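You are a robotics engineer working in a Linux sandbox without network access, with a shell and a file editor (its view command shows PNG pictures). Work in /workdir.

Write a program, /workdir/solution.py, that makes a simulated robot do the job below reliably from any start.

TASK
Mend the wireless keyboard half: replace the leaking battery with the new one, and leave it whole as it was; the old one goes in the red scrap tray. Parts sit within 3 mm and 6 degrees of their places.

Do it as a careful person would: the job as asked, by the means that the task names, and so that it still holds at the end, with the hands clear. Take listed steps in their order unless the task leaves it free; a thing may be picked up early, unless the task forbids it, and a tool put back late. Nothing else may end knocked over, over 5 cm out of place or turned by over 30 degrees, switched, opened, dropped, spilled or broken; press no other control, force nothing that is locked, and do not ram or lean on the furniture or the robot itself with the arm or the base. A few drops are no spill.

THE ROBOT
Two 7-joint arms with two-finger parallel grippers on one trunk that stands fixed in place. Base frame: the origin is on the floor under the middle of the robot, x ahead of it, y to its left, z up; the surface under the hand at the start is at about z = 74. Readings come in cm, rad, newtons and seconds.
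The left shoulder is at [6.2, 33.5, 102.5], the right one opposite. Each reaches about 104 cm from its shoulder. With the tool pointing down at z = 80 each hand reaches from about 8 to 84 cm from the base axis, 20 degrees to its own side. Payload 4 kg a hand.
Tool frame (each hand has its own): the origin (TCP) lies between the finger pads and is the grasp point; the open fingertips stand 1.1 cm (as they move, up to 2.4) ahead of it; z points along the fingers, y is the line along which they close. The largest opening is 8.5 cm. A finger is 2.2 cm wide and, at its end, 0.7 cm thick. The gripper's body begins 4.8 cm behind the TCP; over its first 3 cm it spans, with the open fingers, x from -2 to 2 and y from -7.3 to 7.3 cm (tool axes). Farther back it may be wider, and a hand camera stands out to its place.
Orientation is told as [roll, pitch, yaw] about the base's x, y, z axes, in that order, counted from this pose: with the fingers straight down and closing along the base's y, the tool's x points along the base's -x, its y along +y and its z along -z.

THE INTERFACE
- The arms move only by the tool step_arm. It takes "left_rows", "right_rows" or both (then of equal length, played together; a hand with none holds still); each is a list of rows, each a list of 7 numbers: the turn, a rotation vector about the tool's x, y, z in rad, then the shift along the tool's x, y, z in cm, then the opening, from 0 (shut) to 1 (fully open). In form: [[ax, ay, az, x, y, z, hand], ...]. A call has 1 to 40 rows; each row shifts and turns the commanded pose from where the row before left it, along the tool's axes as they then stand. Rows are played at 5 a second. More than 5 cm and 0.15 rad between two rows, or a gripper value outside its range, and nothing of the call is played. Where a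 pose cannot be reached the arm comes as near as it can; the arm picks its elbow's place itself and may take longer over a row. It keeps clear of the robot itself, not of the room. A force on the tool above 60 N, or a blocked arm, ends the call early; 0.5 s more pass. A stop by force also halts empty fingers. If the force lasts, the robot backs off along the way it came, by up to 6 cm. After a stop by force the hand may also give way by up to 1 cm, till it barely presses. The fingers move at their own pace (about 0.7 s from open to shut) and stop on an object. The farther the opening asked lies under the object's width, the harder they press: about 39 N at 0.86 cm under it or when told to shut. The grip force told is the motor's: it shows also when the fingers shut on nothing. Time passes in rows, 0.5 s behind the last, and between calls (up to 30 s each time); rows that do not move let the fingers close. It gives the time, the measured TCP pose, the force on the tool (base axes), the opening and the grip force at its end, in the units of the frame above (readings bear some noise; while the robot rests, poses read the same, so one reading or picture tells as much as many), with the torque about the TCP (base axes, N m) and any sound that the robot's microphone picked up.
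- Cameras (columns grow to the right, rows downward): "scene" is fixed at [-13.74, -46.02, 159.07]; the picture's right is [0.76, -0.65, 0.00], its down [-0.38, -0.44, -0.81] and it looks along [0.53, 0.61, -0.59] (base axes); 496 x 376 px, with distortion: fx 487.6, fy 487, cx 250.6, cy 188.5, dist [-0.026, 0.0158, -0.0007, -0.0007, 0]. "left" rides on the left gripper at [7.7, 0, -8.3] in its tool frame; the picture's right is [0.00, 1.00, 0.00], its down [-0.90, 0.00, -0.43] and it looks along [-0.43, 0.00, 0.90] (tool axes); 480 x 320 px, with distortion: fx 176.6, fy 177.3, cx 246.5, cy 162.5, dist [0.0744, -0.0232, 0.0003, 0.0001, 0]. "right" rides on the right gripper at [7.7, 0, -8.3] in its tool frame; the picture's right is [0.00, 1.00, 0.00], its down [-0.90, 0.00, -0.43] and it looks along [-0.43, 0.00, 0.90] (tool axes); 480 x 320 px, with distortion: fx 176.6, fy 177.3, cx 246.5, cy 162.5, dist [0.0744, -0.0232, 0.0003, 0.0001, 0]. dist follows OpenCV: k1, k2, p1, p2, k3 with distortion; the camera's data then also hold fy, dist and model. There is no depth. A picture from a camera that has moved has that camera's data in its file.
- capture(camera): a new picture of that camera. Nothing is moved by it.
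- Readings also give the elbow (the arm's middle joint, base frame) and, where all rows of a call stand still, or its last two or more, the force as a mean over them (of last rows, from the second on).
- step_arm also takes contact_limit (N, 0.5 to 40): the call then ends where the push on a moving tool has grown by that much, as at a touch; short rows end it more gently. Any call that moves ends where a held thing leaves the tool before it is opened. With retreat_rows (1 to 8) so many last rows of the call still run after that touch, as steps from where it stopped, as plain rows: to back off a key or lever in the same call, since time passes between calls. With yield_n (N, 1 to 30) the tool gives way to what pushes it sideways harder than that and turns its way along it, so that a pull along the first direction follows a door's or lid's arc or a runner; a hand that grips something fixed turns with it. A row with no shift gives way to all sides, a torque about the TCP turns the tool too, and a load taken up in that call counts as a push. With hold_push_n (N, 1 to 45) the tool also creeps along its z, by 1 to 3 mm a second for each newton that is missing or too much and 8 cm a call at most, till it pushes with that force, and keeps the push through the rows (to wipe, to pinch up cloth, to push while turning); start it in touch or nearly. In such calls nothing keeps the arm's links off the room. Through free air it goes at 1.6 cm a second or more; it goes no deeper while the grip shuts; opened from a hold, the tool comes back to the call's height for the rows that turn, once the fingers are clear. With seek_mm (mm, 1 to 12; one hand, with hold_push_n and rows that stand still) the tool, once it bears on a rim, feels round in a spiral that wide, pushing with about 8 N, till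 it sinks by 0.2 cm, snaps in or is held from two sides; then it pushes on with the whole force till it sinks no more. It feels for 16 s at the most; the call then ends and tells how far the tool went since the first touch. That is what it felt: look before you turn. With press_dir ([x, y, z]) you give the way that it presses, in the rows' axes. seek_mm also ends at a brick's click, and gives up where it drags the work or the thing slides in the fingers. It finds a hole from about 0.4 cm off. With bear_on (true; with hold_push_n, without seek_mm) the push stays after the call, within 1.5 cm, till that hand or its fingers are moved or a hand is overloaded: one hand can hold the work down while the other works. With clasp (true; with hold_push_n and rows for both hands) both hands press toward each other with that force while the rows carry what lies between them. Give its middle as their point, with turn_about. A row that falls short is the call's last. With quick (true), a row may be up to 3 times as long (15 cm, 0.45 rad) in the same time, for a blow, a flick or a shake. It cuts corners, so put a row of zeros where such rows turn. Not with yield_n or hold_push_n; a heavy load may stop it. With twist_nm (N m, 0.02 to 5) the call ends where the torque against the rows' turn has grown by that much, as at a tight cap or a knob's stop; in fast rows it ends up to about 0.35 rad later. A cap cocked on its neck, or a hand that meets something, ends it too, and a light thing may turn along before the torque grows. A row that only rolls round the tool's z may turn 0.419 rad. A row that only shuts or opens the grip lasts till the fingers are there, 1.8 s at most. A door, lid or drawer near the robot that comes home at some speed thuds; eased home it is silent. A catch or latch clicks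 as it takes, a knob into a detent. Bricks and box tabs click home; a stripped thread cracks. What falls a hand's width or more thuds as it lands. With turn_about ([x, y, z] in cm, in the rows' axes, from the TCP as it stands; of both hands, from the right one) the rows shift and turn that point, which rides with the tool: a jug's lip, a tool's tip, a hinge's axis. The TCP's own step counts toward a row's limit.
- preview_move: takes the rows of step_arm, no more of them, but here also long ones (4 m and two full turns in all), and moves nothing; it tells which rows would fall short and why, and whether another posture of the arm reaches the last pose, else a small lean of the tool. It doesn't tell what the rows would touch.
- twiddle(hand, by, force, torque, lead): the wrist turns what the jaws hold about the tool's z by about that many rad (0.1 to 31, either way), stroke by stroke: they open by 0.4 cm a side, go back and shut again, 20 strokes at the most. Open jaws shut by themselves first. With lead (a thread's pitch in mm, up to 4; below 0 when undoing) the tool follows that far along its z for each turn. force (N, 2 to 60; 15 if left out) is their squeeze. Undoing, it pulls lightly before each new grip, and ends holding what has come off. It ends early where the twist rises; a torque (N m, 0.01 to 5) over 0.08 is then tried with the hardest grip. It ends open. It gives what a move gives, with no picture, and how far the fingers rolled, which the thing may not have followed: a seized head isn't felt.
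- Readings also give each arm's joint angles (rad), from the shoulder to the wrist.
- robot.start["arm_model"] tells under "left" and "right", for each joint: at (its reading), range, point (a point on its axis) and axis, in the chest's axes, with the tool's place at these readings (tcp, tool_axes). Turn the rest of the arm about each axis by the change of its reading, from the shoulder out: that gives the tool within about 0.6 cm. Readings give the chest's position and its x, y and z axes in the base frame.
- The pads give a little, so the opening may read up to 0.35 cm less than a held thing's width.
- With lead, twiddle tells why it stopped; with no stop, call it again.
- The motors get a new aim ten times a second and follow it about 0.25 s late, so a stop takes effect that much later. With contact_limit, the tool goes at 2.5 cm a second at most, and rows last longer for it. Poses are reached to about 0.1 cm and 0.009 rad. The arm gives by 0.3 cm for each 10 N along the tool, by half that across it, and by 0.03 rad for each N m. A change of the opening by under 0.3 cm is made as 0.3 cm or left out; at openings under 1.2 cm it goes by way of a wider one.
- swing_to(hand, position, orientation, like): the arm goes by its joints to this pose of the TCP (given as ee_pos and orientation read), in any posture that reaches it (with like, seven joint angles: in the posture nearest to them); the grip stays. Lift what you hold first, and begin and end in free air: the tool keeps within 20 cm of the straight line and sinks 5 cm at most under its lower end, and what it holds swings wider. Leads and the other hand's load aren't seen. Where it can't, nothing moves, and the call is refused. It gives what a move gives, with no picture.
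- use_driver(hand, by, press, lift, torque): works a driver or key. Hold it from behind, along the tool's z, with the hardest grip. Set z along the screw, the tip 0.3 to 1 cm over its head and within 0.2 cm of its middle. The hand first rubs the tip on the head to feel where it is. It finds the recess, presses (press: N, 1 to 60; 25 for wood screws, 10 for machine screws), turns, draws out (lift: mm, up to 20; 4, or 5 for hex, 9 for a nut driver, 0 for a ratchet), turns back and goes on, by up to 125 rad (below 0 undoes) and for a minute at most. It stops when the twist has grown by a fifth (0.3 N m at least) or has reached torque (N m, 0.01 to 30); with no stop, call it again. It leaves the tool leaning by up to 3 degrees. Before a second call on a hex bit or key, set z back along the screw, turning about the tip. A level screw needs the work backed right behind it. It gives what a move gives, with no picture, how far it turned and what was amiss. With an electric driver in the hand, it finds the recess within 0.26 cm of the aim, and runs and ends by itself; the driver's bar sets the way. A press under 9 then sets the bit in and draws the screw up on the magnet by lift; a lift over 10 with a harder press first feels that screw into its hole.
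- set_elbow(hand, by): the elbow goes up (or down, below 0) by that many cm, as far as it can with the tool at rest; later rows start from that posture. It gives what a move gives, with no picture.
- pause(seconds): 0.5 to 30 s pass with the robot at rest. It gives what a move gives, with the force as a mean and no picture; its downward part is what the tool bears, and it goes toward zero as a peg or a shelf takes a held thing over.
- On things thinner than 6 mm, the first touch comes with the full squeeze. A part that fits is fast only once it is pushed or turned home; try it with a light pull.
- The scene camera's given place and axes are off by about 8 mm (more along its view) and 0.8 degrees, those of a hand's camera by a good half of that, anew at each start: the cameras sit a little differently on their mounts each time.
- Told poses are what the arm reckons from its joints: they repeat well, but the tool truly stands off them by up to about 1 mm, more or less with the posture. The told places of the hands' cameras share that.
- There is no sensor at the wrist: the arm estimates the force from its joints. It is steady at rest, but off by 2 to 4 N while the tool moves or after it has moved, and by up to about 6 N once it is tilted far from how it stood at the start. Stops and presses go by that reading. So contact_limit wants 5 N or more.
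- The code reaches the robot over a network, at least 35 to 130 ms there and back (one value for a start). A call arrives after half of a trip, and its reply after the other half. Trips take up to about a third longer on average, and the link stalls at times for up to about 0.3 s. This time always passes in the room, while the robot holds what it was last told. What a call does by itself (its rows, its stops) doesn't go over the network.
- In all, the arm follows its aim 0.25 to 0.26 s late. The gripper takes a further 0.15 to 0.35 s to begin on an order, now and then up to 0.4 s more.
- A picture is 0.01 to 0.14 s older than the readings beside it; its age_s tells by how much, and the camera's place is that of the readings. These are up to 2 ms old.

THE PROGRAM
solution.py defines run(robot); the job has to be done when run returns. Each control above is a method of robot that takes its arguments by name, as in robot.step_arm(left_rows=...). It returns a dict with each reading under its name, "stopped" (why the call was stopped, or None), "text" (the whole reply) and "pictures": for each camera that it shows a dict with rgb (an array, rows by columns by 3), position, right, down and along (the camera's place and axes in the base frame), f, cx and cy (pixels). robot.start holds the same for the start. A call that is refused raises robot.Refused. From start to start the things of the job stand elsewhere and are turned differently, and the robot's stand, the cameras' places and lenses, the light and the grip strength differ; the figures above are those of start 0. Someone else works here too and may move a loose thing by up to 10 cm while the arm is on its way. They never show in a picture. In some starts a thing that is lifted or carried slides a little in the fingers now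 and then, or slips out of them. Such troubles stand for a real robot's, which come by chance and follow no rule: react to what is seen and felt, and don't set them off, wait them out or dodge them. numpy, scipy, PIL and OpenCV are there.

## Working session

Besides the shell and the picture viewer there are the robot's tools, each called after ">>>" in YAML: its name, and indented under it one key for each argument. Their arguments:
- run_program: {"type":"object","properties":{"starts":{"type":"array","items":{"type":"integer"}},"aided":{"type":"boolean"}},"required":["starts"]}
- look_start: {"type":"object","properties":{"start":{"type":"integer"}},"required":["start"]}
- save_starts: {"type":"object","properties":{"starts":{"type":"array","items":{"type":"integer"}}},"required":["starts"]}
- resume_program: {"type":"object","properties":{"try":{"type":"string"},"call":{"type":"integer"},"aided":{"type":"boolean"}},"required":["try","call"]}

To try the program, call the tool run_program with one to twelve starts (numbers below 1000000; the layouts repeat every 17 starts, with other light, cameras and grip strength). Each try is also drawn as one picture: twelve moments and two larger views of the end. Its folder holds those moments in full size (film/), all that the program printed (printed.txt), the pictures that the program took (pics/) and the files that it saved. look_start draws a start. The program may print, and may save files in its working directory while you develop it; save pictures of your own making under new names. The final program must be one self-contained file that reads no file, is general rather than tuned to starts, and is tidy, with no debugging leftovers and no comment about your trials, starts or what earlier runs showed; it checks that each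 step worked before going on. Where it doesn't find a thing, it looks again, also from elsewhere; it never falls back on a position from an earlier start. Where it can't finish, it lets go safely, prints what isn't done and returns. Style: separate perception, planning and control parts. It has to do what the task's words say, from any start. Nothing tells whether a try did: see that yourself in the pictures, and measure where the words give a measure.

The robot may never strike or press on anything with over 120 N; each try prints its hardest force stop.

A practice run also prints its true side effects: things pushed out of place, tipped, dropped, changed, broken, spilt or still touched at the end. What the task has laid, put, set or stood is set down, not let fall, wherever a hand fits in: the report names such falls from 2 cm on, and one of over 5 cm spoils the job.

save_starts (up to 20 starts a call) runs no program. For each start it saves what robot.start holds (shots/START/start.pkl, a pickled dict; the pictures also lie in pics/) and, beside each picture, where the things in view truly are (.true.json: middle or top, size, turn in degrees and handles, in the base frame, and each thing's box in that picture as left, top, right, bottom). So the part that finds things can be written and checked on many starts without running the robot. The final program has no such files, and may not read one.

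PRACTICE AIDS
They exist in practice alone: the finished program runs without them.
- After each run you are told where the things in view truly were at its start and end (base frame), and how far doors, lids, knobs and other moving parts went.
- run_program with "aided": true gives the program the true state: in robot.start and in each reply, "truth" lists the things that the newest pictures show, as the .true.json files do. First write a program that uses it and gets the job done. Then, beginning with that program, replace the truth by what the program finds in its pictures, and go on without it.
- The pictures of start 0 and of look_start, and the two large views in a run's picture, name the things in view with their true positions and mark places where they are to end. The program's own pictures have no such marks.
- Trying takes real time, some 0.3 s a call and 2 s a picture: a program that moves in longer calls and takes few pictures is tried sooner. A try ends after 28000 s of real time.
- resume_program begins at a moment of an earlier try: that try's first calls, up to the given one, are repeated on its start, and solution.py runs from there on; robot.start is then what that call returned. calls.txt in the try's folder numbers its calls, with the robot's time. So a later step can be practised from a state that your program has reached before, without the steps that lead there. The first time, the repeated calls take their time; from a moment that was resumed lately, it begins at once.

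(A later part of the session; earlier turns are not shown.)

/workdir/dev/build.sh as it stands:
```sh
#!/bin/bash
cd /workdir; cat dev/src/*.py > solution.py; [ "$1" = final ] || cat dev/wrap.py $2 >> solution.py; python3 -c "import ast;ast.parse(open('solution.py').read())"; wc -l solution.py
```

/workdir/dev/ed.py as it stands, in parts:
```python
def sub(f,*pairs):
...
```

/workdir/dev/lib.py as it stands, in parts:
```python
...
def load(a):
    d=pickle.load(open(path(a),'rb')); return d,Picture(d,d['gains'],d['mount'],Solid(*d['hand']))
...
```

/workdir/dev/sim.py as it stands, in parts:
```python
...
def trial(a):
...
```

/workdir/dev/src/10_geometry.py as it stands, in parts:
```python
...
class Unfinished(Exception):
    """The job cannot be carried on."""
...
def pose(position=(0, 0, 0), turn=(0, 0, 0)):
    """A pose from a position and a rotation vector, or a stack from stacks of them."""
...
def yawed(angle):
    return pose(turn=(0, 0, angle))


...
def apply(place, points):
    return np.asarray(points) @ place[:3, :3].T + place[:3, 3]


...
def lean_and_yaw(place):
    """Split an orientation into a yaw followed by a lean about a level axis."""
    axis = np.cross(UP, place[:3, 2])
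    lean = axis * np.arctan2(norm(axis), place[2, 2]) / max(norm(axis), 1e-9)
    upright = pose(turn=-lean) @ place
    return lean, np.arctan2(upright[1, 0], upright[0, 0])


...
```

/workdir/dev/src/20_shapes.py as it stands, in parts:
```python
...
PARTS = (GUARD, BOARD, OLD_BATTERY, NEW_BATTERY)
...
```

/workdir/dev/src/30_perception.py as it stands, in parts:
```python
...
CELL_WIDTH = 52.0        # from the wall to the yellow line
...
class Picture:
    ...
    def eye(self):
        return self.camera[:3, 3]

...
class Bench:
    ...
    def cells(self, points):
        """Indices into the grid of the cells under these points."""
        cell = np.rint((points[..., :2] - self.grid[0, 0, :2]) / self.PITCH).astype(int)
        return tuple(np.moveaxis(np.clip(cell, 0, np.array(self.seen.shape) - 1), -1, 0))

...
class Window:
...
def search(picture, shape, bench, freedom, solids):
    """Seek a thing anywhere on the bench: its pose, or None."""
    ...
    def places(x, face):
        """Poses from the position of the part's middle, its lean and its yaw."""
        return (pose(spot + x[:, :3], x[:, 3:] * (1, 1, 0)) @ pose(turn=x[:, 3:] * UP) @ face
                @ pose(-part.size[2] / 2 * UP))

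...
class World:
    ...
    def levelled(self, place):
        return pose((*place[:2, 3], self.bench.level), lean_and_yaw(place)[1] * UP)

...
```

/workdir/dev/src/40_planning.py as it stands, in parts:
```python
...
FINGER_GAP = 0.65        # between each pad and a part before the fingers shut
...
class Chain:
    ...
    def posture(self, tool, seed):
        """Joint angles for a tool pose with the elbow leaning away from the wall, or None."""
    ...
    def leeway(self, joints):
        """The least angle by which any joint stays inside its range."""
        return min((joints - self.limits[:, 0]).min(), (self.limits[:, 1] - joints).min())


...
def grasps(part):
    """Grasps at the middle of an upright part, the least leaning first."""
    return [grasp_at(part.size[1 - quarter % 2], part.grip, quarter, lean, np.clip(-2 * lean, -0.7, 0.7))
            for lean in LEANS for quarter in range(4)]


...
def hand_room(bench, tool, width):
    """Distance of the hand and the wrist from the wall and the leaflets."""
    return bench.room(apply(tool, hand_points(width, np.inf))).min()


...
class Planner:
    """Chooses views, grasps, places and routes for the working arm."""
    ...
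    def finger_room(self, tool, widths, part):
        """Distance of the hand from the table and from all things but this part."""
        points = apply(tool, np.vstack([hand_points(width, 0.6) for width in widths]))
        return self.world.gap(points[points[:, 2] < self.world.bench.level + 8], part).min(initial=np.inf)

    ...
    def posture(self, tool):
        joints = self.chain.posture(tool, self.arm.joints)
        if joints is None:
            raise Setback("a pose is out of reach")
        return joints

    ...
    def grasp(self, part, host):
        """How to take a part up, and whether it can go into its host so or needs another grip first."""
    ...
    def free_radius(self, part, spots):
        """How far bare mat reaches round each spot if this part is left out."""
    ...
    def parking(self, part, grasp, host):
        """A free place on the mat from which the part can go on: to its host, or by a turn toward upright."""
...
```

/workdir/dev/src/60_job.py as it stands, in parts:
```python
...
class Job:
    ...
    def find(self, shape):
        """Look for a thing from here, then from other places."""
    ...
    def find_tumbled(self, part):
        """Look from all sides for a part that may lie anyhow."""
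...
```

```bash
cd /workdir && cat dev/src/10_geometry.py dev/src/30_perception.py | cut -c1-170 | tail -n +421; cat dev/ed.py
```

```text
def fit_edges(picture, shape, place, expected, freedom, solids):
    """Refine a pose to a fraction of a pixel; freedom tells how far it may be from the expected one.

    Returns the pose and how many edge samples bear it out.
    """
    edges = visible_edges(picture, shape, place, solids)
    if len(edges) < 8:
        return place, 0
    nudges = pose(1e-3 * np.eye(6)[:, :3], 1e-3 * np.eye(6)[:, 3:])
    for radius in (6, 4, 2, 1.5) if shape is KEYBOARD else (3, 2, 1.5):
        found, normal, trust = match_edges(picture, edges, place, radius)

        def misses(candidate):
            apart = ((picture.project(apply(candidate, edges[:, :3])) - found) * normal).sum(axis=1)
            return np.r_[apart, 0.4 * offset(expected, candidate) / freedom]

        for _ in range(4):
            miss = misses(place)
            slope = np.array([misses(place @ nudge) - miss for nudge in nudges]).T / 1e-3
            weight = np.r_[trust / (1 + (miss[:-6] / (0.25 * radius)) ** 2), np.ones(6)]
            change = -np.linalg.solve(slope.T @ (slope * weight[:, None]), slope.T @ (miss * weight))
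            place = place @ pose(change[:3], change[3:])
    return place, weight[:-6].sum()


def follow(picture, shape, expected, freedom, solids, strict=False):
    """Fit a thing near where it is expected: its pose, and the support for that (0 if hidden or refuted)."""
    window = Window(picture, shape, expected[:3, 3], norm(shape.size[:2]) / 2 + 0.8, solids)
    if window.verdict(expected) is None:
        return expected, 0
    rough = window.climb(expected[None], freedom, (0.5, 0.35, 0.25, 0.15, 0.1, 0.06))
    starts = [rough, expected] + [rough @ pose((0, slot * SLOT_PITCH, 0)) for slot in (-1, 1) if shape is GUARD]
    fits = [fit_edges(picture, shape, start, expected, freedom, solids) for start in starts]
    fits = [(place, support) for place, support in fits if window.verdict(place, strict)]
    return max(fits, key=lambda fit: fit[1] * max(window.scores(fit[0][None])[0], 1), default=(expected, 0))


def keeled_over(picture, board, solids):
    """The board's pose if it has tipped off its pins onto a long edge, else None."""
    fits = [follow(picture, BOARD, raised(board, 0.3) @ BOARD.turned((0, roll, 0)), KEELED, solids) for roll in (-0.45, 0.45)]
    place, support = max(fits, key=lambda fit: fit[1])
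    return place if support > 1.15 * fit_edges(picture, BOARD, board, board, LYING, solids)[1] + 5 else None


def follow_held(picture, part, expected, gripped, closing_axis, solids):
    """The pose of a part in the fingers, or None; gripped is its pose if it has not stirred in them.

    A picture tells a small part's direction far better than its distance, so the distance is
    weighed against what a grip allows: the pads centre the part, and it may sag between them.
    """
    place, support = follow(picture, part, expected, HELD, solids)
    if not support:
        return None
    sight = part.size[2] * UP - apply(inv(place), picture.eye)
    sight /= norm(sight)
    stiffness = (RANGE_ERROR / np.array([0.05, 0.05, 0.4])) ** 2 * (np.arange(3) != closing_axis)
    return place @ pose(sight * (stiffness * offset(place, gripped)[:3] @ sight) / (stiffness @ sight ** 2 + 1))


def cue_points(picture, shape, colours, bench):
    """Points on the bench under the largest blobs of these colours that could belong to the thing."""
    found = []
    mask = cv2.morphologyEx(np.uint8(picture.colours & colours > 0), cv2.MORPH_OPEN, np.ones((2, 2)))
    _, _, stats, centres = cv2.connectedComponentsWithStats(mask)
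    for blob in np.flatnonzero(stats[1:, cv2.CC_STAT_AREA] >= 10) + 1:
        ray = picture.rays(centres[blob])[0]
        depth = picture.eye[2] - bench.level
        distance = (depth - 0.8 * shape.size[2]) / max(-ray[2], 0.05)
        point = picture.eye + np.r_[distance * ray[:2], -depth]
        area = stats[blob, cv2.CC_STAT_AREA] * (distance / picture.lens[0, 0]) ** 2 * (ray @ picture.camera[:3, 2]) ** 3
        if bench.holds(point) and 0.005 < area / (shape.size[0] * shape.size[1]) < 2.5:
            found.append((area, point))
    return [point for _, point in sorted(found, key=lambda entry: -entry[0])[:5]]


def search(picture, shape, bench, freedom, solids):
    """Seek a thing anywhere on the bench: its pose, or None."""
    random = np.random.default_rng(0)
    half = np.array(shape.size) / 2
    best, best_support = None, LEAST_SUPPORT * np.sum(shape.edges[:, 9] != NEAR)
    for patch in (shape.patches[number] for number in shape.cues):
        low, high = np.clip(block(*patch.area, 0, 0), -half, half)
        for point in cue_points(picture, shape, patch.colours, bench):
            window = Window(picture, shape, point, 1.7 * norm(half[:2]), solids)
            guesses = (pose(point, random.uniform(-np.pi, np.pi, (400, 1)) * UP)
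                       @ pose(-low - random.uniform(0.15, 0.85, (400, 3)) * (high - low)))
            rough = window.climb(guesses, LYING, (1, 1, 0.7, 0.7, 0.5))
            for quarter in range(4 // shape.symmetry):
                turned = window.climb((rough @ yawed(quarter * np.pi / 2))[None], freedom, (0.7, 0.5, 0.3, 0.2))
                if window.verdict(turned):
                    place, support = follow(picture, shape, turned, freedom, solids, strict=True)
                    if support > best_support and bench.holds(apply(place, block_points(shape.boxes[0], np.inf))):
                        best, best_support = place, support
    return best


def likely_spots(pictures, part, middle, world):
    """The few points of the bench round a middle over which all pictures best agree on a part's colours."""
    points = middle + block_points(block(*[-TUMBLE_REACH, TUMBLE_REACH] * 2, 0.6, 4.2), 0.6)
    windows = [Window(picture, part, middle, TUMBLE_REACH + 2, world.solids(part), world.bench) for picture in pictures]
    votes = sum(np.sqrt(window.evidence(points)) for window in windows) ** 4
    spots = middle + block_points(block(*[-TUMBLE_REACH, TUMBLE_REACH] * 2, 0, 0), 1)
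    apart = cdist(spots[:, :2], points[:, :2]) / norm(part.size)
    for _ in range(3):
        best = np.argmax(np.maximum(0.6 - apart, 0) @ votes)
        votes[apart[best] < 0.7] = 0
        yield spots[best]


def fit_tumbled(pictures, part, spot, world):
    """The pose of a part near a spot that fits the colours in all pictures best, and its score for each pixel."""
    solids = world.solids(part)
    windows = [Window(picture, part, spot + UP, norm(part.size) / 2 + 2, solids, world.bench) for picture in pictures]
    body = np.vstack([block_frame(box, 1.5) for box in part.boxes])
    hull = np.vstack([body, part.corners(np.eye(4))])

    def places(x, face):
        """Poses from the position of the part's middle, its lean and its yaw."""
        return (pose(spot + x[:, :3], x[:, 3:] * (1, 1, 0)) @ pose(turn=x[:, 3:] * UP) @ face
                @ pose(-part.size[2] / 2 * UP))

    def score(poses):
        """Colour scores, less for poses that are high, afloat or sunk into other things."""
        gap = world.gap(np.array([apply(place, hull) for place in poses]), part)
        flaw = np.maximum(gap.min(axis=1) - 0.1, 0) + np.maximum(-gap[:, :len(body)].min(axis=1) - 0.05, 0)
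        return sum(window.scores(poses) for window in windows) / (1 + flaw + 0.1 * abs(gap.mean(axis=1)))

    fits = []
    bounds = [(-2.2, 2.2), (-2.2, 2.2), (0.3, 5), (-1.8, 1.8), (-1.8, 1.8), (-1.9, 1.9)]
    for face in pose(turn=np.pi * np.eye(4, 3)):
        best = differential_evolution(lambda x, face: -score(places(x.T, face)), bounds, (face,), "randtobest1bin",
                                      maxiter=70, popsize=10, tol=0.002, recombination=0.9, seed=0, polish=False,
                                      updating="deferred", vectorized=True)
        fits.append(places(best.x[None], face)[0])
    scores = score(np.array(fits))
    place = fits[np.argmax(scores)]
    return place, scores.max() / max(sum(window.area(place) for window in windows), 200)


def right_side_up(pictures, guard, world):
    """The guard's colours are the same from above and below. Its slots tell its top, or else how it last lay."""
    def merit(place):
        slots = max(fit_edges(picture, GUARD, place, place, HELD, world.solids(GUARD))[1] for picture in pictures)
        slots /= len(GUARD.edges)
        return 4 * (slots > 0.4) + slots + place[:3, 2] @ (world.places[GUARD][:3, 2] - 1.5 * UP)

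    return max((guard, guard @ GUARD.turned((0, np.pi, 0))), key=merit)


def search_tumbled(pictures, part, middle, world):
    """Seek a part that may lie anyhow round a point in pictures from several sides: its pose, or None."""
    for spot in likely_spots(pictures, part, middle, world):
        for _ in range(2):
            place, evidence = fit_tumbled(pictures, part, spot, world)
            spot = np.r_[part.corners(place).mean(axis=0)[:2], spot[2]]
        if evidence > LEAST_EVIDENCE:
            return right_side_up(pictures, place, world) if part is GUARD else place
    return None


def calibrate(pictures, sightings):
    """Find the camera's true mount from pictures of the keyboard and its apparent pose in each.

    Returns the mount and the keyboard's pose, which also gives the height of the table.
    """
    if len(pictures) < 4:
        raise Setback("the keyboard was seen too seldom")
    samples = []
    for picture, sighting in zip(pictures, sightings):
        guard = Solid(sighting @ pose((SEAT_X, 0, GUARD.seat)), GUARD.boxes)
        edges = visible_edges(picture, KEYBOARD, sighting, [guard])
        samples.append((edges[:, :3], *match_edges(picture, edges, sighting, 1.5)))

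    def unpack(x):
        """The mount, the keyboard, and the error of the arm's told position in each picture."""
        return pose(x[:3], x[3:6]), sightings[0] @ pose(x[6:9], x[9:12]), x[12:].reshape(-1, 3)

    def pixel_misses(x):
        mount, keyboard, errors = unpack(x)
        apart = []
        for picture, error, (points, found, normal, trust) in zip(pictures, errors, samples):
            apparent = picture.camera @ inv(pose(error) @ picture.told @ mount) @ keyboard
            apart.append(trust * ((picture.project(apply(apparent, points)) - found) * normal).sum(axis=1))
        return np.concatenate(apart)

    def misses(x, weights):
        keyboard = unpack(x)[1]
        return np.r_[weights * pixel_misses(x), x[:3] / 0.5, x[3:6] / 0.008, x[12:] / 0.04,
                     keyboard[:2, 2] / 0.003, (keyboard[2, 3] - TOLD_LEVEL) / 0.15]

    solution = np.zeros(12 + 3 * len(pictures))
    for tolerance in (np.inf, 1, 0.5, 0.4):
        solution = least_squares(misses, solution, args=(1 / np.hypot(1, pixel_misses(solution) / tolerance),)).x
    if abs(pixel_misses(solution)).mean() > 0.6 or abs(solution[12:]).max() > 0.2:
        raise Setback("the views of the keyboard do not agree")
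    return unpack(solution)[:2]


class World:
    """What is known of the bench and of where the things are."""

    def __init__(self, bench):
        self.bench = bench
        self.places = {}
        self.hosts = {part: KEYBOARD for part in (GUARD, BOARD, OLD_BATTERY)}   # what a part is lodged in
        self.tumbled = set()     # parts that may lie askew or on other things

    def solids(self, *without):
        return [Solid(place, shape.boxes, shape.patches[0].colours | DARK * (shape is not TRAY))
                for shape, place in self.places.items() if shape not in without]

    def gap(self, points, part):
        """Distance of points from the table and from all things but this part."""
        gaps = [block_distance(box, apply(inv(place), points)) for place, boxes, _ in self.solids(part) for box in boxes]
        return np.min(gaps + [points[..., 2] - self.bench.level - FOREIGN_HEIGHT * self.bench.foreign(points)], axis=0)

    def top(self, part):
        """The height of the tallest thing but this part."""
        tops = [shape.corners(place)[:, 2].max() for shape, place in self.places.items() if shape is not part]
        return max(tops + [self.bench.level + KEYBOARD.size[2]])

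    def seat(self, part):
        return self.places[KEYBOARD] @ pose((SEAT_X, 0, part.seat))

    def lodgers(self, host):
        return [part for part in self.hosts if self.hosts[part] is host]

    def record(self, shape, place):
        """Note a pose (of a symmetric thing's equal ones, that nearest to its last); lodged parts go along."""
        last = self.places.get(shape, place)
        twins = [place @ yawed(2 * np.pi * turn / shape.symmetry) for turn in range(shape.symmetry)]
        place = self.places[shape] = min(twins, key=lambda twin: norm(offset(last, twin)[3:]))
        for part in self.lodgers(shape):
            self.places[part] = self.seat(part) if shape is KEYBOARD else place @ inv(last) @ self.places[part]

    def levelled(self, place):
        return pose((*place[:2, 3], self.bench.level), lean_and_yaw(place)[1] * UP)

    def lies_in(self, part, host):
        """Whether a part lies on its seat in the keyboard, in the tray, or (with no host) on the mat."""
        place = self.places[part]
        if host is KEYBOARD:
            return near(self.seat(part), place, 0.5 if part.clicks else 0.2, 0.07)
        if host is TRAY:
            corners = part.corners(inv(self.places[TRAY]) @ place)
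            return abs(corners[:, :2]).max() < TRAY_HALF_WIDTH + 0.3 and np.sort(corners[:, 2])[3] < TRAY_FLOOR + 0.8
        return place[2, 3] < self.bench.level + 0.25 and tilt(place) < 0.2

    def window(self, picture, shape, bench=None):
        return Window(picture, shape, self.places[shape][:3, 3], norm(shape.size[:2]) / 2, self.solids(shape), bench)

    def locate(self, picture, shape):
        """Find a thing in a picture, where it was or anywhere else, and note its pose.

        Of a tumbled part one picture tells only whether it is still there.
        """
        place = self.places.get(shape)
        if shape in self.tumbled:
            window = self.window(picture, shape, self.bench)
            return window.scores(place[None])[0] > LEAST_EVIDENCE * window.area(place) - 30
        freedom = STANDING if shape is KEYBOARD else LYING
        if place is not None:
            expected = self.levelled(place) if shape is KEYBOARD else place
            fitted, support = follow(picture, shape, expected, freedom, self.solids(shape))
            place = fitted if support and near(expected, fitted, 0.7, 0.3) else None
        if place is None:
            place = search(picture, shape, self.bench, freedom, self.solids(shape, *self.lodgers(shape)))
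        if place is None:
            return False
        self.record(shape, place)
        if shape is BOARD and self.lies_in(BOARD, None):
            keeled = keeled_over(picture, place, self.solids(BOARD))
            if keeled is not None:
                self.record(BOARD, keeled)
                self.tumbled.add(BOARD)
        return shape not in self.tumbled

    def locate_tumbled(self, pictures, part, middle):
        """Find a part in whatever pose round a point, and note whether it has tumbled."""
        place = search_tumbled(pictures, part, middle, self)
        if place is not None:
            self.record(part, place)
            if self.lies_in(part, None):
                self.record(part, self.levelled(place))
                self.tumbled.discard(part)
        return place is not None

    def review(self, picture, *without):
        """Seek again whatever this picture shows to be gone from its place."""
        self.bench.add(picture)
        for shape in [shape for shape in self.places if shape not in (*without, *self.hosts)]:
            if self.window(picture, shape).verdict(self.places[shape]) is False:
                self.locate(picture, shape)


def sub(f,*pairs):
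    import glob
    f=glob.glob(f'/workdir/dev/src/{f}*')[0] if not f.endswith('.py') else f; s=open(f).read()
    for a,b in zip(pairs[::2],pairs[1::2]):
        if isinstance(a,tuple):
            i=s.index(a[0]); j=s.index(a[1],i); s=s[:i]+b+s[j:]
        else:
            assert s.count(a)==1,(s.count(a),a); s=s.replace(a,b)
    open(f,'w').write(s)
```

```bash
cd /workdir/dev && python3 - <<'E'
from ed import sub
sub('40',
'''        options = []
        for turn, later in itertools.product(np.radians(np.arange(-150, 181, 30)), onward):
            turned = yawed(lean_and_yaw(now @ inv(grasp.stance))[1] + turn) @ grasp.stance
            stretch = np.max([norm(spots + self.chain.stretch(turned @ each.hold), axis=1) for each in (grasp, later)], axis=0)
            options += [(cost[index] + 4 * abs(turn), index, turned, later)
                        for index in np.flatnonzero((spare > 0) & (stretch < self.chain.length - 2))]
''',
'''        options = []
        for turn in np.radians(np.arange(-150, 181, 30)):
            turned = yawed(lean_and_yaw(now @ inv(grasp.stance))[1] + turn) @ grasp.stance
            spare = self.spare_room(part, pose(spots) @ turned)
            price = cost + 4 * abs(turn) + 8 * np.maximum(1.5 - spare, 0)
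            for later in onward:
                stretches = [norm(spots + self.chain.stretch(turned @ each.hold), axis=1) for each in (grasp, later)]
                usable = (spare > 0) & (np.maximum(*stretches) < self.chain.length - 2)
                options += [(price[index], index, turned, later) for index in np.flatnonzero(usable)]
''',
'''        spare = self.free_radius(part, spots) - self.parking_radius(part)
        cost = (norm(spots - now[:3, 3], axis=1) + norm(spots - goal[:3, 3], axis=1)
                + 8 * np.maximum(1.5 - spare, 0) + 4 * np.maximum(8 - local[:, 0], 0)
                + 3 * np.maximum(5 - CELL_WIDTH - local[:, 1], 0))
''',
'''        cost = (norm(spots - now[:3, 3], axis=1) + norm(spots - goal[:3, 3], axis=1)
                + 4 * np.maximum(8 - local[:, 0], 0) + 3 * np.maximum(5 - CELL_WIDTH - local[:, 1], 0))
''',
'''
    @staticmethod
    def parking_radius(part):
        return max(norm(part.size[:2]) / 2, part.size[0] / 2 + FINGER_GAP + 1.4)
''','',
('    def free_radius','    def parking(self'),
'''    def spare_room(self, part, places):
        """How much bare mat is left round a part and the fingers beside it at each of these places."""
        bench = self.world.bench
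        free = bench.bare
        for shape, place in self.world.places.items():
            reach = np.array(shape.size[:2]) / 2 + (1.0 if shape in PARTS else 0.0)
            under = (abs(apply(inv(self.world.levelled(place)), bench.grid)[..., :2]) < reach).all(axis=-1)
            free &= ~under | (shape is part)
        radius = cv2.distanceTransform(np.uint8(free), cv2.DIST_L2, 5) * bench.PITCH
        corners = part.corners(np.eye(4)) @ places[:, :3, :3].transpose(0, 2, 1) + places[:, None, :3, 3]
        needed = max(norm(part.size[:2]) / 2, part.size[0] / 2 + FINGER_GAP + 1.4)
        return np.minimum(radius[bench.cells(corners.mean(axis=1))] - needed,
                          radius[bench.cells(corners)].min(axis=1) - PARKING_MARGIN)

''',
'THING_MARGIN = 0.1\n','THING_MARGIN = 0.1\nPARKING_MARGIN = 1.1     # of bare mat round the corners of a part that is set aside\n')
sub('60',
'planner.free_radius(part, place[:3, 3]) > planner.parking_radius(part) - 0.6','planner.spare_room(part, place[None])[0] > -0.5',
'''        if part not in world.tumbled:
            self.find(part)
        if part in world.tumbled:
            self.find_tumbled(part)
''','''        if part in world.tumbled:
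            self.find_tumbled(part)
        else:
            self.find(part)
''',
'''            planner.balked.append(world.places[part] @ grasp.hold)
''','''            planner.balked.append(world.places[part] @ grasp.hold)
            if arm.width < grasp.span / 2:
                world.hosts.pop(part, None)
''')
E
grep -n "free_radius\|parking_radius" src/* *.py | head; ./build.sh; export OMP_NUM_THREADS=1 OPENBLAS_NUM_THREADS=1; cat sim.py | head -80; cat sim2.py
```

```text
bare.py:12:    im[P.free_radius(BOARD,b.grid)>P.parking_radius(BOARD)]=(0,255,0)
sim.py:57:                if J.planner.free_radius(shape,pts).min()>1.5 or shape is KEYBOARD and apply(inv(b.frame),pts)[:,0].min()>0 and b.room(pts).min()>1 and min(norm(pts-M.true[k][:3,3],axis=1).min() for k in(TRAY,NEW_BATTERY))>6:
sim2.py:65:                if J.planner.free_radius(shape,pts).min()>1.5 or shape is KEYBOARD and apply(inv(b.frame),pts)[:,0].min()>0 and b.room(pts).min()>1 and min(norm(pts-M.true[k][:3,3],axis=1).min() for k in(TRAY,NEW_BATTERY))>6:
1885 solution.py
# planning-only simulator: perfect sight, kinematic arm, a mover
exec(open('/workdir/dev/lib.py').read())
from multiprocessing import Pool
import traceback
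NM={'wireless keyboard half':KEYBOARD,'new battery':NEW_BATTERY,'red scrap tray':TRAY}
class Mock:
    Refused=KeyError
    def __init__(s,d): s.start=d; s.r=dict(d); s.ch={h:Chain(d,h) for h in('left','right')}; s.room=99; s.lee=9; s.J=None; s.n=0; s.gap=9
    def set(s,h,q,T=None):
        T=s.ch[h].forward(q)[0] if T is None else T; s.r[h+'_joint angles']=q; s.r[h+'_ee_pos']=T[:3,3]; s.r[h+'_orientation']=Rotation.from_matrix((T@FINGERS_DOWN)[:3,:3]).as_euler('xyz'); return s.r
    def step_arm(s,**k):
        h='left' if 'left_rows' in k else 'right'; J=s.J; s.r['text']=''; s.r['stopped']=None; s.n+=1
        if h!=J.arm.hand: return s.r
        q=np.array(s.r[h+'_joint angles']); T=J.arm.aim
        for r in k[h+'_rows']:
            assert norm(r[:3])<.1501 and norm(r[3:6])<5.001,r
            T0=T; T=T@pose(r[3:6],r[:3]); q2=s.ch[h].posture(T,q)
            if q2 is None: s.lee=-9; continue
            if abs(q2-q).max()>1.2: s.lee=min(s.lee,-5)
            q=q2; s.lee=min(s.lee,s.ch[h].leeway(q)); s.room=min(s.room,hand_room(J.world.bench,T,round(J.arm.width,1)))
            w=r[6]*8.5
            if w==0:
                if not s.held:
                    p=min(PARTS,key=lambda p:norm(apply(s.true[p],(0,0,p.grip))-apply(T,(0,0,2.3)))+9*(p is not J.cur)); s.held=p; s.hold=inv(T)@s.true[p]
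                w=s.held.size[np.argmax(abs(s.hold[1,:3]))]; P=T@s.hold; seat=s.true[KEYBOARD]@pose((5.6,0,s.held.seat))
                inkb=norm((P-seat)[:2,3])<.3; fl=seat[2,3] if inkb else 74.4 if norm((P-s.true[TRAY])[:2,3])<2 else 74
                lo=s.held.corners(P)[:,2].min()
                if lo<fl-.01 and r[5]>0:
                    T=raised(T,fl-lo); s.r['stopped']='touch'; s.r['text']='heard snap'*int(inkb)
                s.true[s.held]=T@s.hold
            else: s.held=None
            s.r[h+'_width']=w
            if s.r['stopped']: break
        return s.set(h,q,T)
    def set_elbow(s,**k): return s.r
    def swing_to(s,hand,like,**k): return s.set(hand,np.array(like))
def trial(a):
    st,seed=a; rng=np.random.default_rng([st,seed]); d=pickle.load(open(f'/workdir/shots/{st}/start.pkl','rb')); M=Mock(d); J=M.J=Job(M); M.held=None; M.true={}; other={}; ev=[]
    for f in glob.glob(f'/workdir/shots/{st}/pics/*true.json'):
        for t in json.load(open(f))['things']:
            if 'centre' in t and t['name'] in NM: M.true[NM[t['name']]]=tp(t)
            elif 'centre' in t and 'leaflet' not in t['name'] and 'controller' not in t['name']: other[t['name']]=t
    if len(M.true)<3: return f'{a} no truth'
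    W=J.world; b=W.bench
    for p in W.lodgers(KEYBOARD): M.true[p]=M.true[KEYBOARD]@pose((5.6,0,p.seat))
    b.depth=28.5; L=apply(inv(b.frame),b.grid); m=(L[...,0]>0)&(L[...,0]<b.depth)&(L[...,1]<0)&(L[...,1]>-75)
    for t in other.values(): m&=~(abs(apply(inv(tp(t)),b.grid)[...,:2])<np.array(t['size'][:2])/2+1).all(-1)
    b.seen=m*MAT
    for k in (KEYBOARD,TRAY,NEW_BATTERY): W.record(k,M.true[k])
    mover=[None,NEW_BATTERY,NEW_BATTERY,GUARD,BOARD,NEW_BATTERY,TRAY,KEYBOARD][seed%8]; done=[]
    def sees(shape):
        if shape is mover and shape and not done and (J.host is not None or shape is KEYBOARD):
            done.append(1)
            for i in range(100):
                an=rng.uniform(0,7); P=pose(rng.uniform(5,10)*np.array([np.cos(an),np.sin(an),0]))@M.true[shape]@yawed(rng.uniform(-.4,.4))
                pts=apply(P,block_points(block(-shape.size[0]/2,shape.size[0]/2,-shape.size[1]/2,shape.size[1]/2,0,0),1))
                if J.planner.free_radius(shape,pts).min()>1.5 or shape is KEYBOARD and apply(inv(b.frame),pts)[:,0].min()>0 and b.room(pts).min()>1 and min(norm(pts-M.true[k][:3,3],axis=1).min() for k in(TRAY,NEW_BATTERY))>6:
                    M.true[shape]=P; ev.append(f'moved {shape.name[:5]} {apply(inv(b.frame),P[:3,3])[:2].round()} r{norm((P[:3,3]-J.arm.chain.shoulder)[:2]):.0f}'); break
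            for p in W.lodgers(KEYBOARD): M.true[p]=M.true[KEYBOARD]@pose((5.6,0,p.seat))
        for k,v in M.true.items(): W.record(k,v)
        J.picture=None; return True
    J.sees=sees; W.locate=lambda *a,**k:True
    def ft(part):
        W.tumbled.add(part); mid,vs=next(J.planner.rounds(part))
        if len(vs)<4: ev.append(f'{len(vs)} views')
        for v in vs: J.travel(v)
        sees(None)
        if W.lies_in(part,None): W.tumbled.discard(part)
    J.find_tumbled=ft; put0=J.put; victim=[PARTS[seed%4]] if seed>=100 else []
    if victim: mover=None
    def put(host):
        if J.held in victim:
            p=victim.pop(); tn=np.pi/2*np.array([(0,1,0),(0,-1,0),(0,2,0),(0,2,0),(1,0,0)][rng.integers(5)]); S=p.turned(tn); S=raised(S,-p.corners(S)[:,2].min())
            while 1:
                P=pose(W.levelled(W.seat(p))[:3,3]+(*rng.uniform(-12,12,2),0),rng.uniform(0,7)*UP)@S
                pts=apply(P,block_points(block(-p.size[0]/2,p.size[0]/2,-p.size[1]/2,p.size[1]/2,0,p.size[2]),.7)); pts[:,2]=75
                if 0.05<W.gap(pts,p).min() and b.bare[b.cells(pts)].all(): break
            M.true[p]=P; M.held=None; J.arm.load=0; J.arm.opening=1; ev.append(f'drop {p.name[:5]} {np.degrees(tilt(S)):.0f} gap {W.gap(pts,p).min():.1f}'); raise Dropped('x')
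        return put0(host)
    J.put=put
# planning-only simulator: perfect sight, kinematic arm, a mover
exec(open('/workdir/dev/lib.py').read())
from multiprocessing import Pool
import traceback
NM={'wireless keyboard half':KEYBOARD,'new battery':NEW_BATTERY,'red scrap tray':TRAY}
class Mock:
    Refused=KeyError
    def __init__(s,d): s.start=d; s.r=dict(d); s.ch={h:Chain(d,h) for h in('left','right')}; s.room=99; s.lee=9; s.J=None; s.n=0; s.gap=9
    def set(s,h,q,T=None):
        T=s.ch[h].forward(q)[0] if T is None else T; s.r[h+'_joint angles']=q; s.r[h+'_ee_pos']=T[:3,3]; s.r[h+'_orientation']=Rotation.from_matrix((T@FINGERS_DOWN)[:3,:3]).as_euler('xyz'); return s.r
    def step_arm(s,**k):
        h='left' if 'left_rows' in k else 'right'; J=s.J; s.r['text']=''; s.r['stopped']=None; s.n+=1
        if h!=J.arm.hand: return s.r
        q=np.array(s.r[h+'_joint angles']); T=J.arm.aim
        for r in k[h+'_rows']:
            assert norm(r[:3])<.1501 and norm(r[3:6])<5.001,r
            T0=T; T=T@pose(r[3:6],r[:3]); q2=s.ch[h].posture(T,q)
            if q2 is None: s.lee=-9; continue
            if abs(q2-q).max()>1.2: s.lee=min(s.lee,-5)
            q=q2; s.lee=min(s.lee,s.ch[h].leeway(q)); s.room=min(s.room,hand_room(J.world.bench,T,round(J.arm.width,1)))
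            w=r[6]*8.5
            if w==0:
                if not s.held:
                    p=min(PARTS,key=lambda p:norm(apply(s.true[p],(0,0,p.grip))-apply(T,(0,0,2.3)))+9*(p is not J.cur)); s.held=p; s.hold=inv(T)@s.true[p]
                w=s.held.size[np.argmax(abs(s.hold[1,:3]))]; P=T@s.hold; seat=s.true[KEYBOARD]@pose((5.6,0,s.held.seat))
                inkb=norm((P-seat)[:2,3])<.3; fl=seat[2,3] if inkb else 74.4 if norm((P-s.true[TRAY])[:2,3])<2 else 74
                lo=s.held.corners(P)[:,2].min()
                if lo<fl-.01 and r[5]>0:
                    T=raised(T,fl-lo); s.r['stopped']='touch'; s.r['text']='heard snap'*int(inkb)
                s.true[s.held]=T@s.hold
            else: s.held=None
            s.r[h+'_width']=w
            if s.r['stopped']: break
        return s.set(h,q,T)
    def set_elbow(s,**k): return s.r
    def swing_to(s,hand,like,**k): return s.set(hand,np.array(like))
def trial(a):
    st,seed=a; rng=np.random.default_rng([st,seed,7])
    while 1:
        stand=(rng.choice([-15,-10,-5,0,5,10]),rng.choice([-30,-25,-20,-15,-10,-5,0,5]),rng.choice([0,0,15,30,45,-15]))
        R=inv(pose((*stand[:2],0),np.radians(stand[2])*UP)); kb=pose((rng.uniform(44,55),rng.uniform(19,27),74),np.radians(rng.uniform(-135,-40))*UP)
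        nb=pose((rng.uniform(39,59),rng.uniform(15,44),74),rng.uniform(0,7)*UP); tr=pose((55,5,74))
        sh=np.array([(6.2,33.5),(6.2,-33.5)]); far=np.array([[norm((R@k)[:2,3]-s) for k in (kb,nb,tr)] for s in sh])
        if (84<far.max(1).min()<97 if st>=1000 else far.max(1).min()<86) and block_distance(block(-8.8,8.8,-5.2,5.2,-1,1),apply(inv(kb),nb[:3,3]))>5.5 and apply(inv(R),(6.2,33.5,0))[1]<36: break
    d=pickle.load(open(f'/workdir/shots/{5 if stand[2]>20 else st%17}/start.pkl','rb')); M=Mock(d)
    B=Bench.__new__(Bench); B.level=74.; B.frame=R@pose((35.2,48.7,74)); B.depth=28.5; B.grid=np.stack(np.meshgrid(np.arange(5,125,.4),np.arange(-95,95,.4),[74.],indexing="ij"),-1)[:,:,0]
    Job.first_look=staticmethod(lambda r:B); q=np.array(d['left_joint angles']); c=M.ch['left']
    while hand_room(B,c.forward(q)[0],8.5)<1: q[0]-=.05*c.axes[0,2]
    M.start=dict(M.set('left',q)); J=M.J=Job(M); M.held=None; ev=[f'{tuple(int(x) for x in stand)} {J.arm.hand[0]} far {far.max(1).round()}']
    M.true={KEYBOARD:R@kb,NEW_BATTERY:R@nb,TRAY:R@tr}; other={'x':dict(centre=apply(R,(51.5,-17,74)),foot_top_z=[74],yaw=-stand[2],size=[18,8,2])}
    if len(M.true)<3: return f'{a} no truth'
    W=J.world; b=W.bench
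    for p in W.lodgers(KEYBOARD): M.true[p]=M.true[KEYBOARD]@pose((5.6,0,p.seat))
    b.depth=28.5; L=apply(inv(b.frame),b.grid); m=(L[...,0]>0)&(L[...,0]<b.depth)&(L[...,1]<0)&(L[...,1]>-75)
    for t in other.values(): m&=~(abs(apply(inv(tp(t)),b.grid)[...,:2])<np.array(t['size'][:2])/2+1).all(-1)
    b.seen=m*MAT
    for k in (KEYBOARD,TRAY,NEW_BATTERY): W.record(k,M.true[k])
    mover=[None,NEW_BATTERY,NEW_BATTERY,GUARD,BOARD,NEW_BATTERY,TRAY,KEYBOARD][seed%8]; done=[]
    def sees(shape):
        if shape is mover and shape and not done and (J.host is not None or shape is KEYBOARD):
            done.append(1)
            for i in range(100):
                an=rng.uniform(0,7); P=pose(rng.uniform(5,10)*np.array([np.cos(an),np.sin(an),0]))@M.true[shape]@yawed(rng.uniform(-.4,.4))
                pts=apply(P,block_points(block(-shape.size[0]/2,shape.size[0]/2,-shape.size[1]/2,shape.size[1]/2,0,0),1))
                if J.planner.free_radius(shape,pts).min()>1.5 or shape is KEYBOARD and apply(inv(b.frame),pts)[:,0].min()>0 and b.room(pts).min()>1 and min(norm(pts-M.true[k][:3,3],axis=1).min() for k in(TRAY,NEW_BATTERY))>6:
                    M.true[shape]=P; ev.append(f'moved {shape.name[:5]} {apply(inv(b.frame),P[:3,3])[:2].round()} r{norm((P[:3,3]-J.arm.chain.shoulder)[:2]):.0f}'); break
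            for p in W.lodgers(KEYBOARD): M.true[p]=M.true[KEYBOARD]@pose((5.6,0,p.seat))
        for k,v in M.true.items(): W.record(k,v)
        J.picture=None; return True
    J.sees=sees; W.locate=lambda *a,**k:True
    def ft(part):
        W.tumbled.add(part); mid,vs=next(J.planner.rounds(part))
        if len(vs)<4: ev.append(f'{len(vs)} views')
        for v in vs: J.travel(v)
        sees(None)
        if W.lies_in(part,None): W.tumbled.discard(part)
    J.find_tumbled=ft; put0=J.put; victim=[PARTS[seed%4]] if seed>=100 else []
    if victim: mover=None
    def put(host):
        if J.held in victim:
            p=victim.pop(); tn=np.pi/2*np.array([(0,1,0),(0,-1,0),(0,2,0),(0,2,0),(1,0,0)][rng.integers(5)]); S=p.turned(tn); S=raised(S,-p.corners(S)[:,2].min())
            while 1:
                P=pose(W.levelled(W.seat(p))[:3,3]+(*rng.uniform(-12,12,2),0),rng.uniform(0,7)*UP)@S
                pts=apply(P,block_points(block(-p.size[0]/2,p.size[0]/2,-p.size[1]/2,p.size[1]/2,0,p.size[2]),.7)); pts[:,2]=75
                if 0.05<W.gap(pts,p).min() and b.bare[b.cells(pts)].all(): break
            M.true[p]=P; M.held=None; J.arm.load=0; J.arm.opening=1; ev.append(f'drop {p.name[:5]} {np.degrees(tilt(S)):.0f} gap {W.gap(pts,p).min():.1f}'); raise Dropped('x')
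        return put0(host)
    J.put=put
    g0=J.planner.grasp
    def g(p,h):
        r,f=g0(p,h); e=f'{p.name[:3]}:{np.degrees(tilt(W.places[p]@r.hold@FINGERS_DOWN)):.0f}/{np.degrees(r.lean):.0f}{"xyz"[r.closing_axis]}>{np.degrees(tilt(r.stance)):.0f}'+'n'*(r.gap<.5)
        if (r.lean or not r.across or (h and not f) or p in W.tumbled) and ev[-1:]!=[e]: ev.append(e)
        return r,f
    J.planner.grasp=g
    t=time.process_time(); res='ok'; c0=J.carry
    def carry(h):
        try: return c0(h)
        except Setback as e: raise Unfinished(e)
    J.carry=carry
    try:
        for q in J.planner.first_swings(): J.arm.swing(q)
        for v in J.planner.calibration_views(): J.travel(v)
        for _,p,h in STEPS: J.cur=p; J.host=h; J.bring(p,h)
    except (Unfinished,Setback) as e: res=f'FAIL {e}'
    except Exception: res='CRASH '+repr(traceback.format_exc()[-160:])
    return f'{st}.{seed} {res} room {M.room:.1f} lee {M.lee:.2f} n {M.n} {time.process_time()-t:.0f}s {" ".join(ev)}'
if __name__=='__main__':
    cv2.setNumThreads(1)
    for r in Pool(2).imap(trial,[(s,k) for s in eval(sys.argv[1]) for k in eval(sys.argv[2])]): print(r,flush=True)
```

```bash
cd /workdir/dev && cat >> lib.py <<'E'
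def _fr(self, part, spots):
    bench = self.world.bench; free = bench.bare
    for shape, place in self.world.places.items():
        reach = np.array(shape.size[:2]) / 2 + (1.0 if shape in PARTS else 0.0)
        free &= ~(abs(apply(inv(self.world.levelled(place)), bench.grid)[..., :2]) < reach).all(axis=-1) | (shape is part)
    return (cv2.distanceTransform(np.uint8(free), cv2.DIST_L2, 5) * bench.PITCH)[bench.cells(spots)]
Planner.free_radius=_fr
E
export OMP_NUM_THREADS=1 OPENBLAS_NUM_THREADS=1; timeout 550 python3 sim.py 'range(17)' '[0,1,2,3,4,6,7]' > s1.txt; wc -l s1.txt; grep -v " ok " s1.txt | cut -c1-200
```

```text
119 s1.txt
5.7 FAIL there is no free place for the new battery room 4.8 lee 0.47 n 65 4s moved keybo [ 11. -35.] r67 new:35/35y>0
```

```bash
cd /workdir/dev && export OMP_NUM_THREADS=1 OPENBLAS_NUM_THREADS=1; head -5 lib.py | cut -c1-200; grep "^5\." s1.txt | cut -c1-200; mkdir -p /tmp/new && cp src/* /tmp/new/ && cp bak/src_025/* src/ && timeout 100 python3 sim.py '[5]' '[7]'; cp /tmp/new/* src/; ./build.sh
```

```text
import pickle,json,time,glob,sys,os
exec(''.join(open(f).read() for f in sorted(glob.glob('/workdir/dev/src/*.py'))))
np.set_printoptions(precision=2,suppress=True,linewidth=200)
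SH=dict(kb=KEYBOARD,new=NEW_BATTERY,tray=TRAY,guard=GUARD,board=BOARD,old=OLD_BATTERY)
PAL={MAT:(120,120,0),ORANGE:(0,140,255),RED:(0,0,220),BLUE:(255,60,0),PURPLE:(200,0,170),GREEN:(0,255,0),YELLOW:(0,255,255),LIGHT:(200,200,200),DARK:(20,20,20)}
5.0 ok room 4.8 lee 0.47 n 127 4s new:35/35y>0
5.1 ok room 4.8 lee 0.47 n 128 5s new:35/35y>0 moved new b [ 16. -16.] r87 new:35/35y>0
5.2 ok room 4.8 lee 0.47 n 128 4s new:35/35y>0 moved new b [ 14. -16.] r87 new:35/35y>0
5.3 ok room 4.8 lee 0.47 n 129 5s new:35/35y>0 moved guard [  8. -51.] r52
5.4 ok room 3.6 lee 0.47 n 128 4s new:35/35y>0 moved contr [ 23. -51.] r63
5.6 ok room 5.2 lee 0.22 n 140 6s moved scrap [ 21. -33.] r75 lea:12/12x>0 new:35/35y>0
5.7 FAIL there is no free place for the new battery room 4.8 lee 0.47 n 65 4s moved keybo [ 11. -35.] r67 new:35/35y>0
5.7 FAIL there is no free place for the new battery room 4.8 lee 0.47 n 65 3s moved keybo [ 11. -35.] r67 new:35/35y>0
1885 solution.py
```

```bash
cd /workdir && python3 - <<'E'
import glob,re,collections,numpy as np
c=collections.Counter(); n=0
for f in sorted(glob.glob('runs/0*/log.txt')):
    n+=1
    for l in open(f):
        m=re.search(r'MOVED (\w+) (\[.*?\]) \S+ -> (\[.*?\]) \S+ (\S+)',l)
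        if m:
            a,b=np.array(eval(m[2])),np.array(eval(m[3])); d=np.linalg.norm((a-b)[:2])
            if d>2.5 and abs(a[2]-b[2])<.15: c[m[1]]+=1; print(f[5:-8],l.split()[1],m[1],round(d,1),end='; ')
print(n,c)
E
```

```text
017_start15 107 guard 6.1; 018_start12 156 guard 6.4; 018_start13 114 new 7.9; 021_start11 934 board 6.5; 021_start14 1367 guard 4.9; 021_start16 472 guard 5.5; 022_start18 184 new 8.2; 022_start27 134 new 5.4; 023_start16 1782 guard 6.3; 024_start102 179 new 2.7; 024_start102 180 new 5.1; 024_start109 233 guard 5.9; 024_start112 178 board 9.0; 025_start111 387 guard 7.9; 74 Counter({'guard': 7, 'new': 5, 'board': 2})
```

```bash
cd /workdir/dev && export OMP_NUM_THREADS=1 OPENBLAS_NUM_THREADS=1; timeout 570 python3 sim.py 'range(17)' '[9,10,13,17,18,21,25,26]' > s1.txt; wc -l s1.txt; grep -v " ok " s1.txt | cut -c1-200
```

```text
136 s1.txt
1.17 FAIL there is no room to grip the new battery room 1.3 lee 0.36 n 59 53s new:35/35y>0 moved new b [14. -5.] r44
3.10 FAIL there is no room to grip the new battery room 1.3 lee 0.34 n 62 12s moved new b [25. -5.] r55
5.10 FAIL there is no room to grip the new battery room 4.8 lee 0.47 n 62 89s new:35/35y>0 moved new b [ 23. -11.] r95
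5.21 FAIL there is no free place for the new battery room 3.0 lee 0.41 n 72 5s new:35/35y>0 moved new b [ 23. -12.] r94 new:55/55y>0
5.25 FAIL there is no free place for the new battery room 2.6 lee 0.38 n 72 5s new:35/35y>0 moved new b [ 24. -12.] r94 new:55/55y>0
9.17 FAIL there is no room to grip the new battery room 1.4 lee 0.45 n 56 59s moved new b [14. -4.] r41
13.21 FAIL there is no room to grip the new battery room 2.4 lee 0.34 n 57 63s moved new b [12. -5.] r46
16.26 FAIL there is no room to grip the new battery room 3.0 lee 0.41 n 60 56s moved new b [22. -5.] r51
```

```bash
cd /workdir/dev && export OMP_NUM_THREADS=1 OPENBLAS_NUM_THREADS=1; cat > why.py <<'E'
import sys,collections
exec(open('/workdir/dev/sim.py').read().split("if __name__")[0])
g0=Planner.grasp
def g(s,part,host):
    try: return g0(s,part,host)
    except Setback:
        P=s.world.places[part]; b=s.world.bench; L=inv(b.frame)@P
        print('at',L[:2,3],np.degrees(lean_and_yaw(L)[1]).round(),'shoulder',apply(inv(b.frame),s.chain.shoulder))
        for gr in grasps(part):
            T=P@gr.hold; r=hand_room(b,T,gr.opening); q=s.chain.posture(T,s.arm.joints)
            if r>-0.3: print(' ',np.degrees(gr.lean).round(),gr.closing_axis,round(r,1),round(s.finger_room(T,(gr.opening,),part),1),q if q is None else (round(s.chain.leeway(q),2),q))
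        raise Unfinished('x')
Planner.grasp=g
for a in eval(sys.argv[1]): print(trial(a))
E
timeout 500 python3 why.py '[(1,17),(13,21),(16,26),(3,10)]' | cut -c1-150; python3 -c "
import pickle;d=pickle.load(open('/workdir/shots/0/start.pkl','rb'));print(d['arm_model']['left']['range'])"
```

```text
at [13.99 -5.21] -24.0 shoulder [-28.27 -16.71  28.47]
  12.0 0 1.2 0.5 (np.float64(0.07), array([ 0.4 ,  0.81,  0.82,  2.03, -0.88,  0.52,  2.98]))
  24.0 0 2.1 0.5 (np.float64(0.09), array([ 0.55,  0.83,  0.81,  2.14, -0.88,  0.24,  2.86]))
  35.0 0 2.0 0.5 (np.float64(-0.11), array([ 0.68,  0.89,  0.77,  2.2 ,  0.44,  0.04, -1.76]))
  35.0 0 2.7 0.5 (np.float64(-0.11), array([0.68, 0.89, 0.77, 2.2 , 0.47, 0.04, 1.35]))
  45.0 0 2.8 0.5 (np.float64(-0.08), array([ 0.77,  0.98,  0.7 ,  2.23,  1.65,  0.22, -3.13]))
  45.0 0 2.8 0.3 (np.float64(0.07), array([0.77, 0.98, 0.7 , 2.23, 1.64, 0.22, 0.02]))
  55.0 0 2.9 0.5 (np.float64(0.01), array([0.84, 1.1 , 0.63, 2.22, 1.59, 0.4 , 3.05]))
  55.0 0 2.9 -0.9 (np.float64(0.25), array([ 0.84,  1.1 ,  0.63,  2.22,  1.58,  0.4 , -0.08]))
1.17 FAIL x room 1.3 lee 0.36 n 59 8s new:35/35y>0 moved new b [14. -5.] r44
at [11.99 -4.89] 71.0 shoulder [-29.03 -26.26  28.48]
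  12.0 1 1.1 0.6 (np.float64(-0.05), array([ 0.14,  0.83,  0.8 ,  1.97, -0.89,  0.53,  3.1 ]))
  24.0 1 2.0 0.6 (np.float64(-0.06), array([ 0.28,  0.84,  0.8 ,  2.1 , -1.06,  0.25, -3.12]))
  35.0 1 1.6 0.6 (np.float64(-0.1), array([ 0.4 ,  0.9 ,  0.76,  2.2 , -2.98,  0.05,  1.8 ]))
  35.0 1 2.4 0.6 (np.float64(-0.1), array([ 0.4 ,  0.9 ,  0.76,  2.2 , -2.98,  0.05, -1.35]))
  45.0 1 2.5 0.5 (np.float64(0.1), array([0.49, 0.98, 0.7 , 2.24, 2.23, 0.25, 2.71]))
  45.0 1 2.5 0.5 (np.float64(0.1), array([ 0.49,  0.98,  0.7 ,  2.24,  2.23,  0.25, -0.43]))
  55.0 1 2.7 0.5 (np.float64(0.28), array([0.56, 1.1 , 0.63, 2.25, 2.  , 0.45, 2.76]))
  55.0 1 2.7 -1.0 (np.float64(0.28), array([ 0.56,  1.1 ,  0.63,  2.25,  1.99,  0.45, -0.38]))
13.21 FAIL x room 2.4 lee 0.34 n 57 6s moved new b [12. -5.] r46
at [21.69 -4.92] -35.0 shoulder [-28.63 -15.83  28.47]
  12.0 0 -0.0 0.5 (np.float64(0.1), array([ 0.33,  0.88,  0.76,  1.78, -0.76,  0.61,  2.96]))
  24.0 0 0.8 0.5 (np.float64(0.16), array([ 0.47,  0.88,  0.77,  1.93, -0.77,  0.32,  2.89]))
  35.0 0 1.6 0.5 (np.float64(-0.1), array([ 0.58,  0.92,  0.74,  2.04, -0.39,  0.05, -0.75]))
  35.0 0 1.6 0.5 (np.float64(-0.1), array([ 0.58,  0.92,  0.74,  2.03, -0.36,  0.05,  2.36]))
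  45.0 0 2.1 0.5 (np.float64(-0.01), array([0.66, 0.99, 0.69, 2.09, 1.95, 0.2 , 3.06]))
  45.0 0 2.1 0.5 (np.float64(0.04), array([ 0.67,  0.99,  0.69,  2.09,  1.94,  0.19, -0.07]))
  55.0 0 2.3 0.5 (np.float64(0.1), array([0.73, 1.09, 0.64, 2.11, 1.9 , 0.41, 2.96]))
  55.0 0 2.3 -0.9 (np.float64(0.26), array([ 0.73,  1.09,  0.64,  2.11,  1.9 ,  0.41, -0.18]))
16.26 FAIL x room 3.0 lee 0.41 n 60 6s moved new b [22. -5.] r51
at [24.52 -5.08] 101.0 shoulder [-28.78 -20.33  28.48]
  12.0 1 0.3 0.6 (np.float64(0.72), array([ 0.19,  0.98,  0.7 ,  1.46, -0.47,  0.87,  1.91]))
  24.0 1 -0.1 0.6 (np.float64(0.7), array([ 0.29,  1.02,  0.68,  1.44, -0.2 ,  0.85,  1.61]))
3.10 FAIL x room 1.3 lee 0.34 n 62 3s moved new b [25. -5.] r55
[[-3.05433, 3.05433], [-2.19911, 2.19911], [-3.05433, 3.05433], [0.03491, 2.53073], [-3.05433, 3.05433], [-2.04204, 2.04204], [-3.05433, 3.05433]]
```

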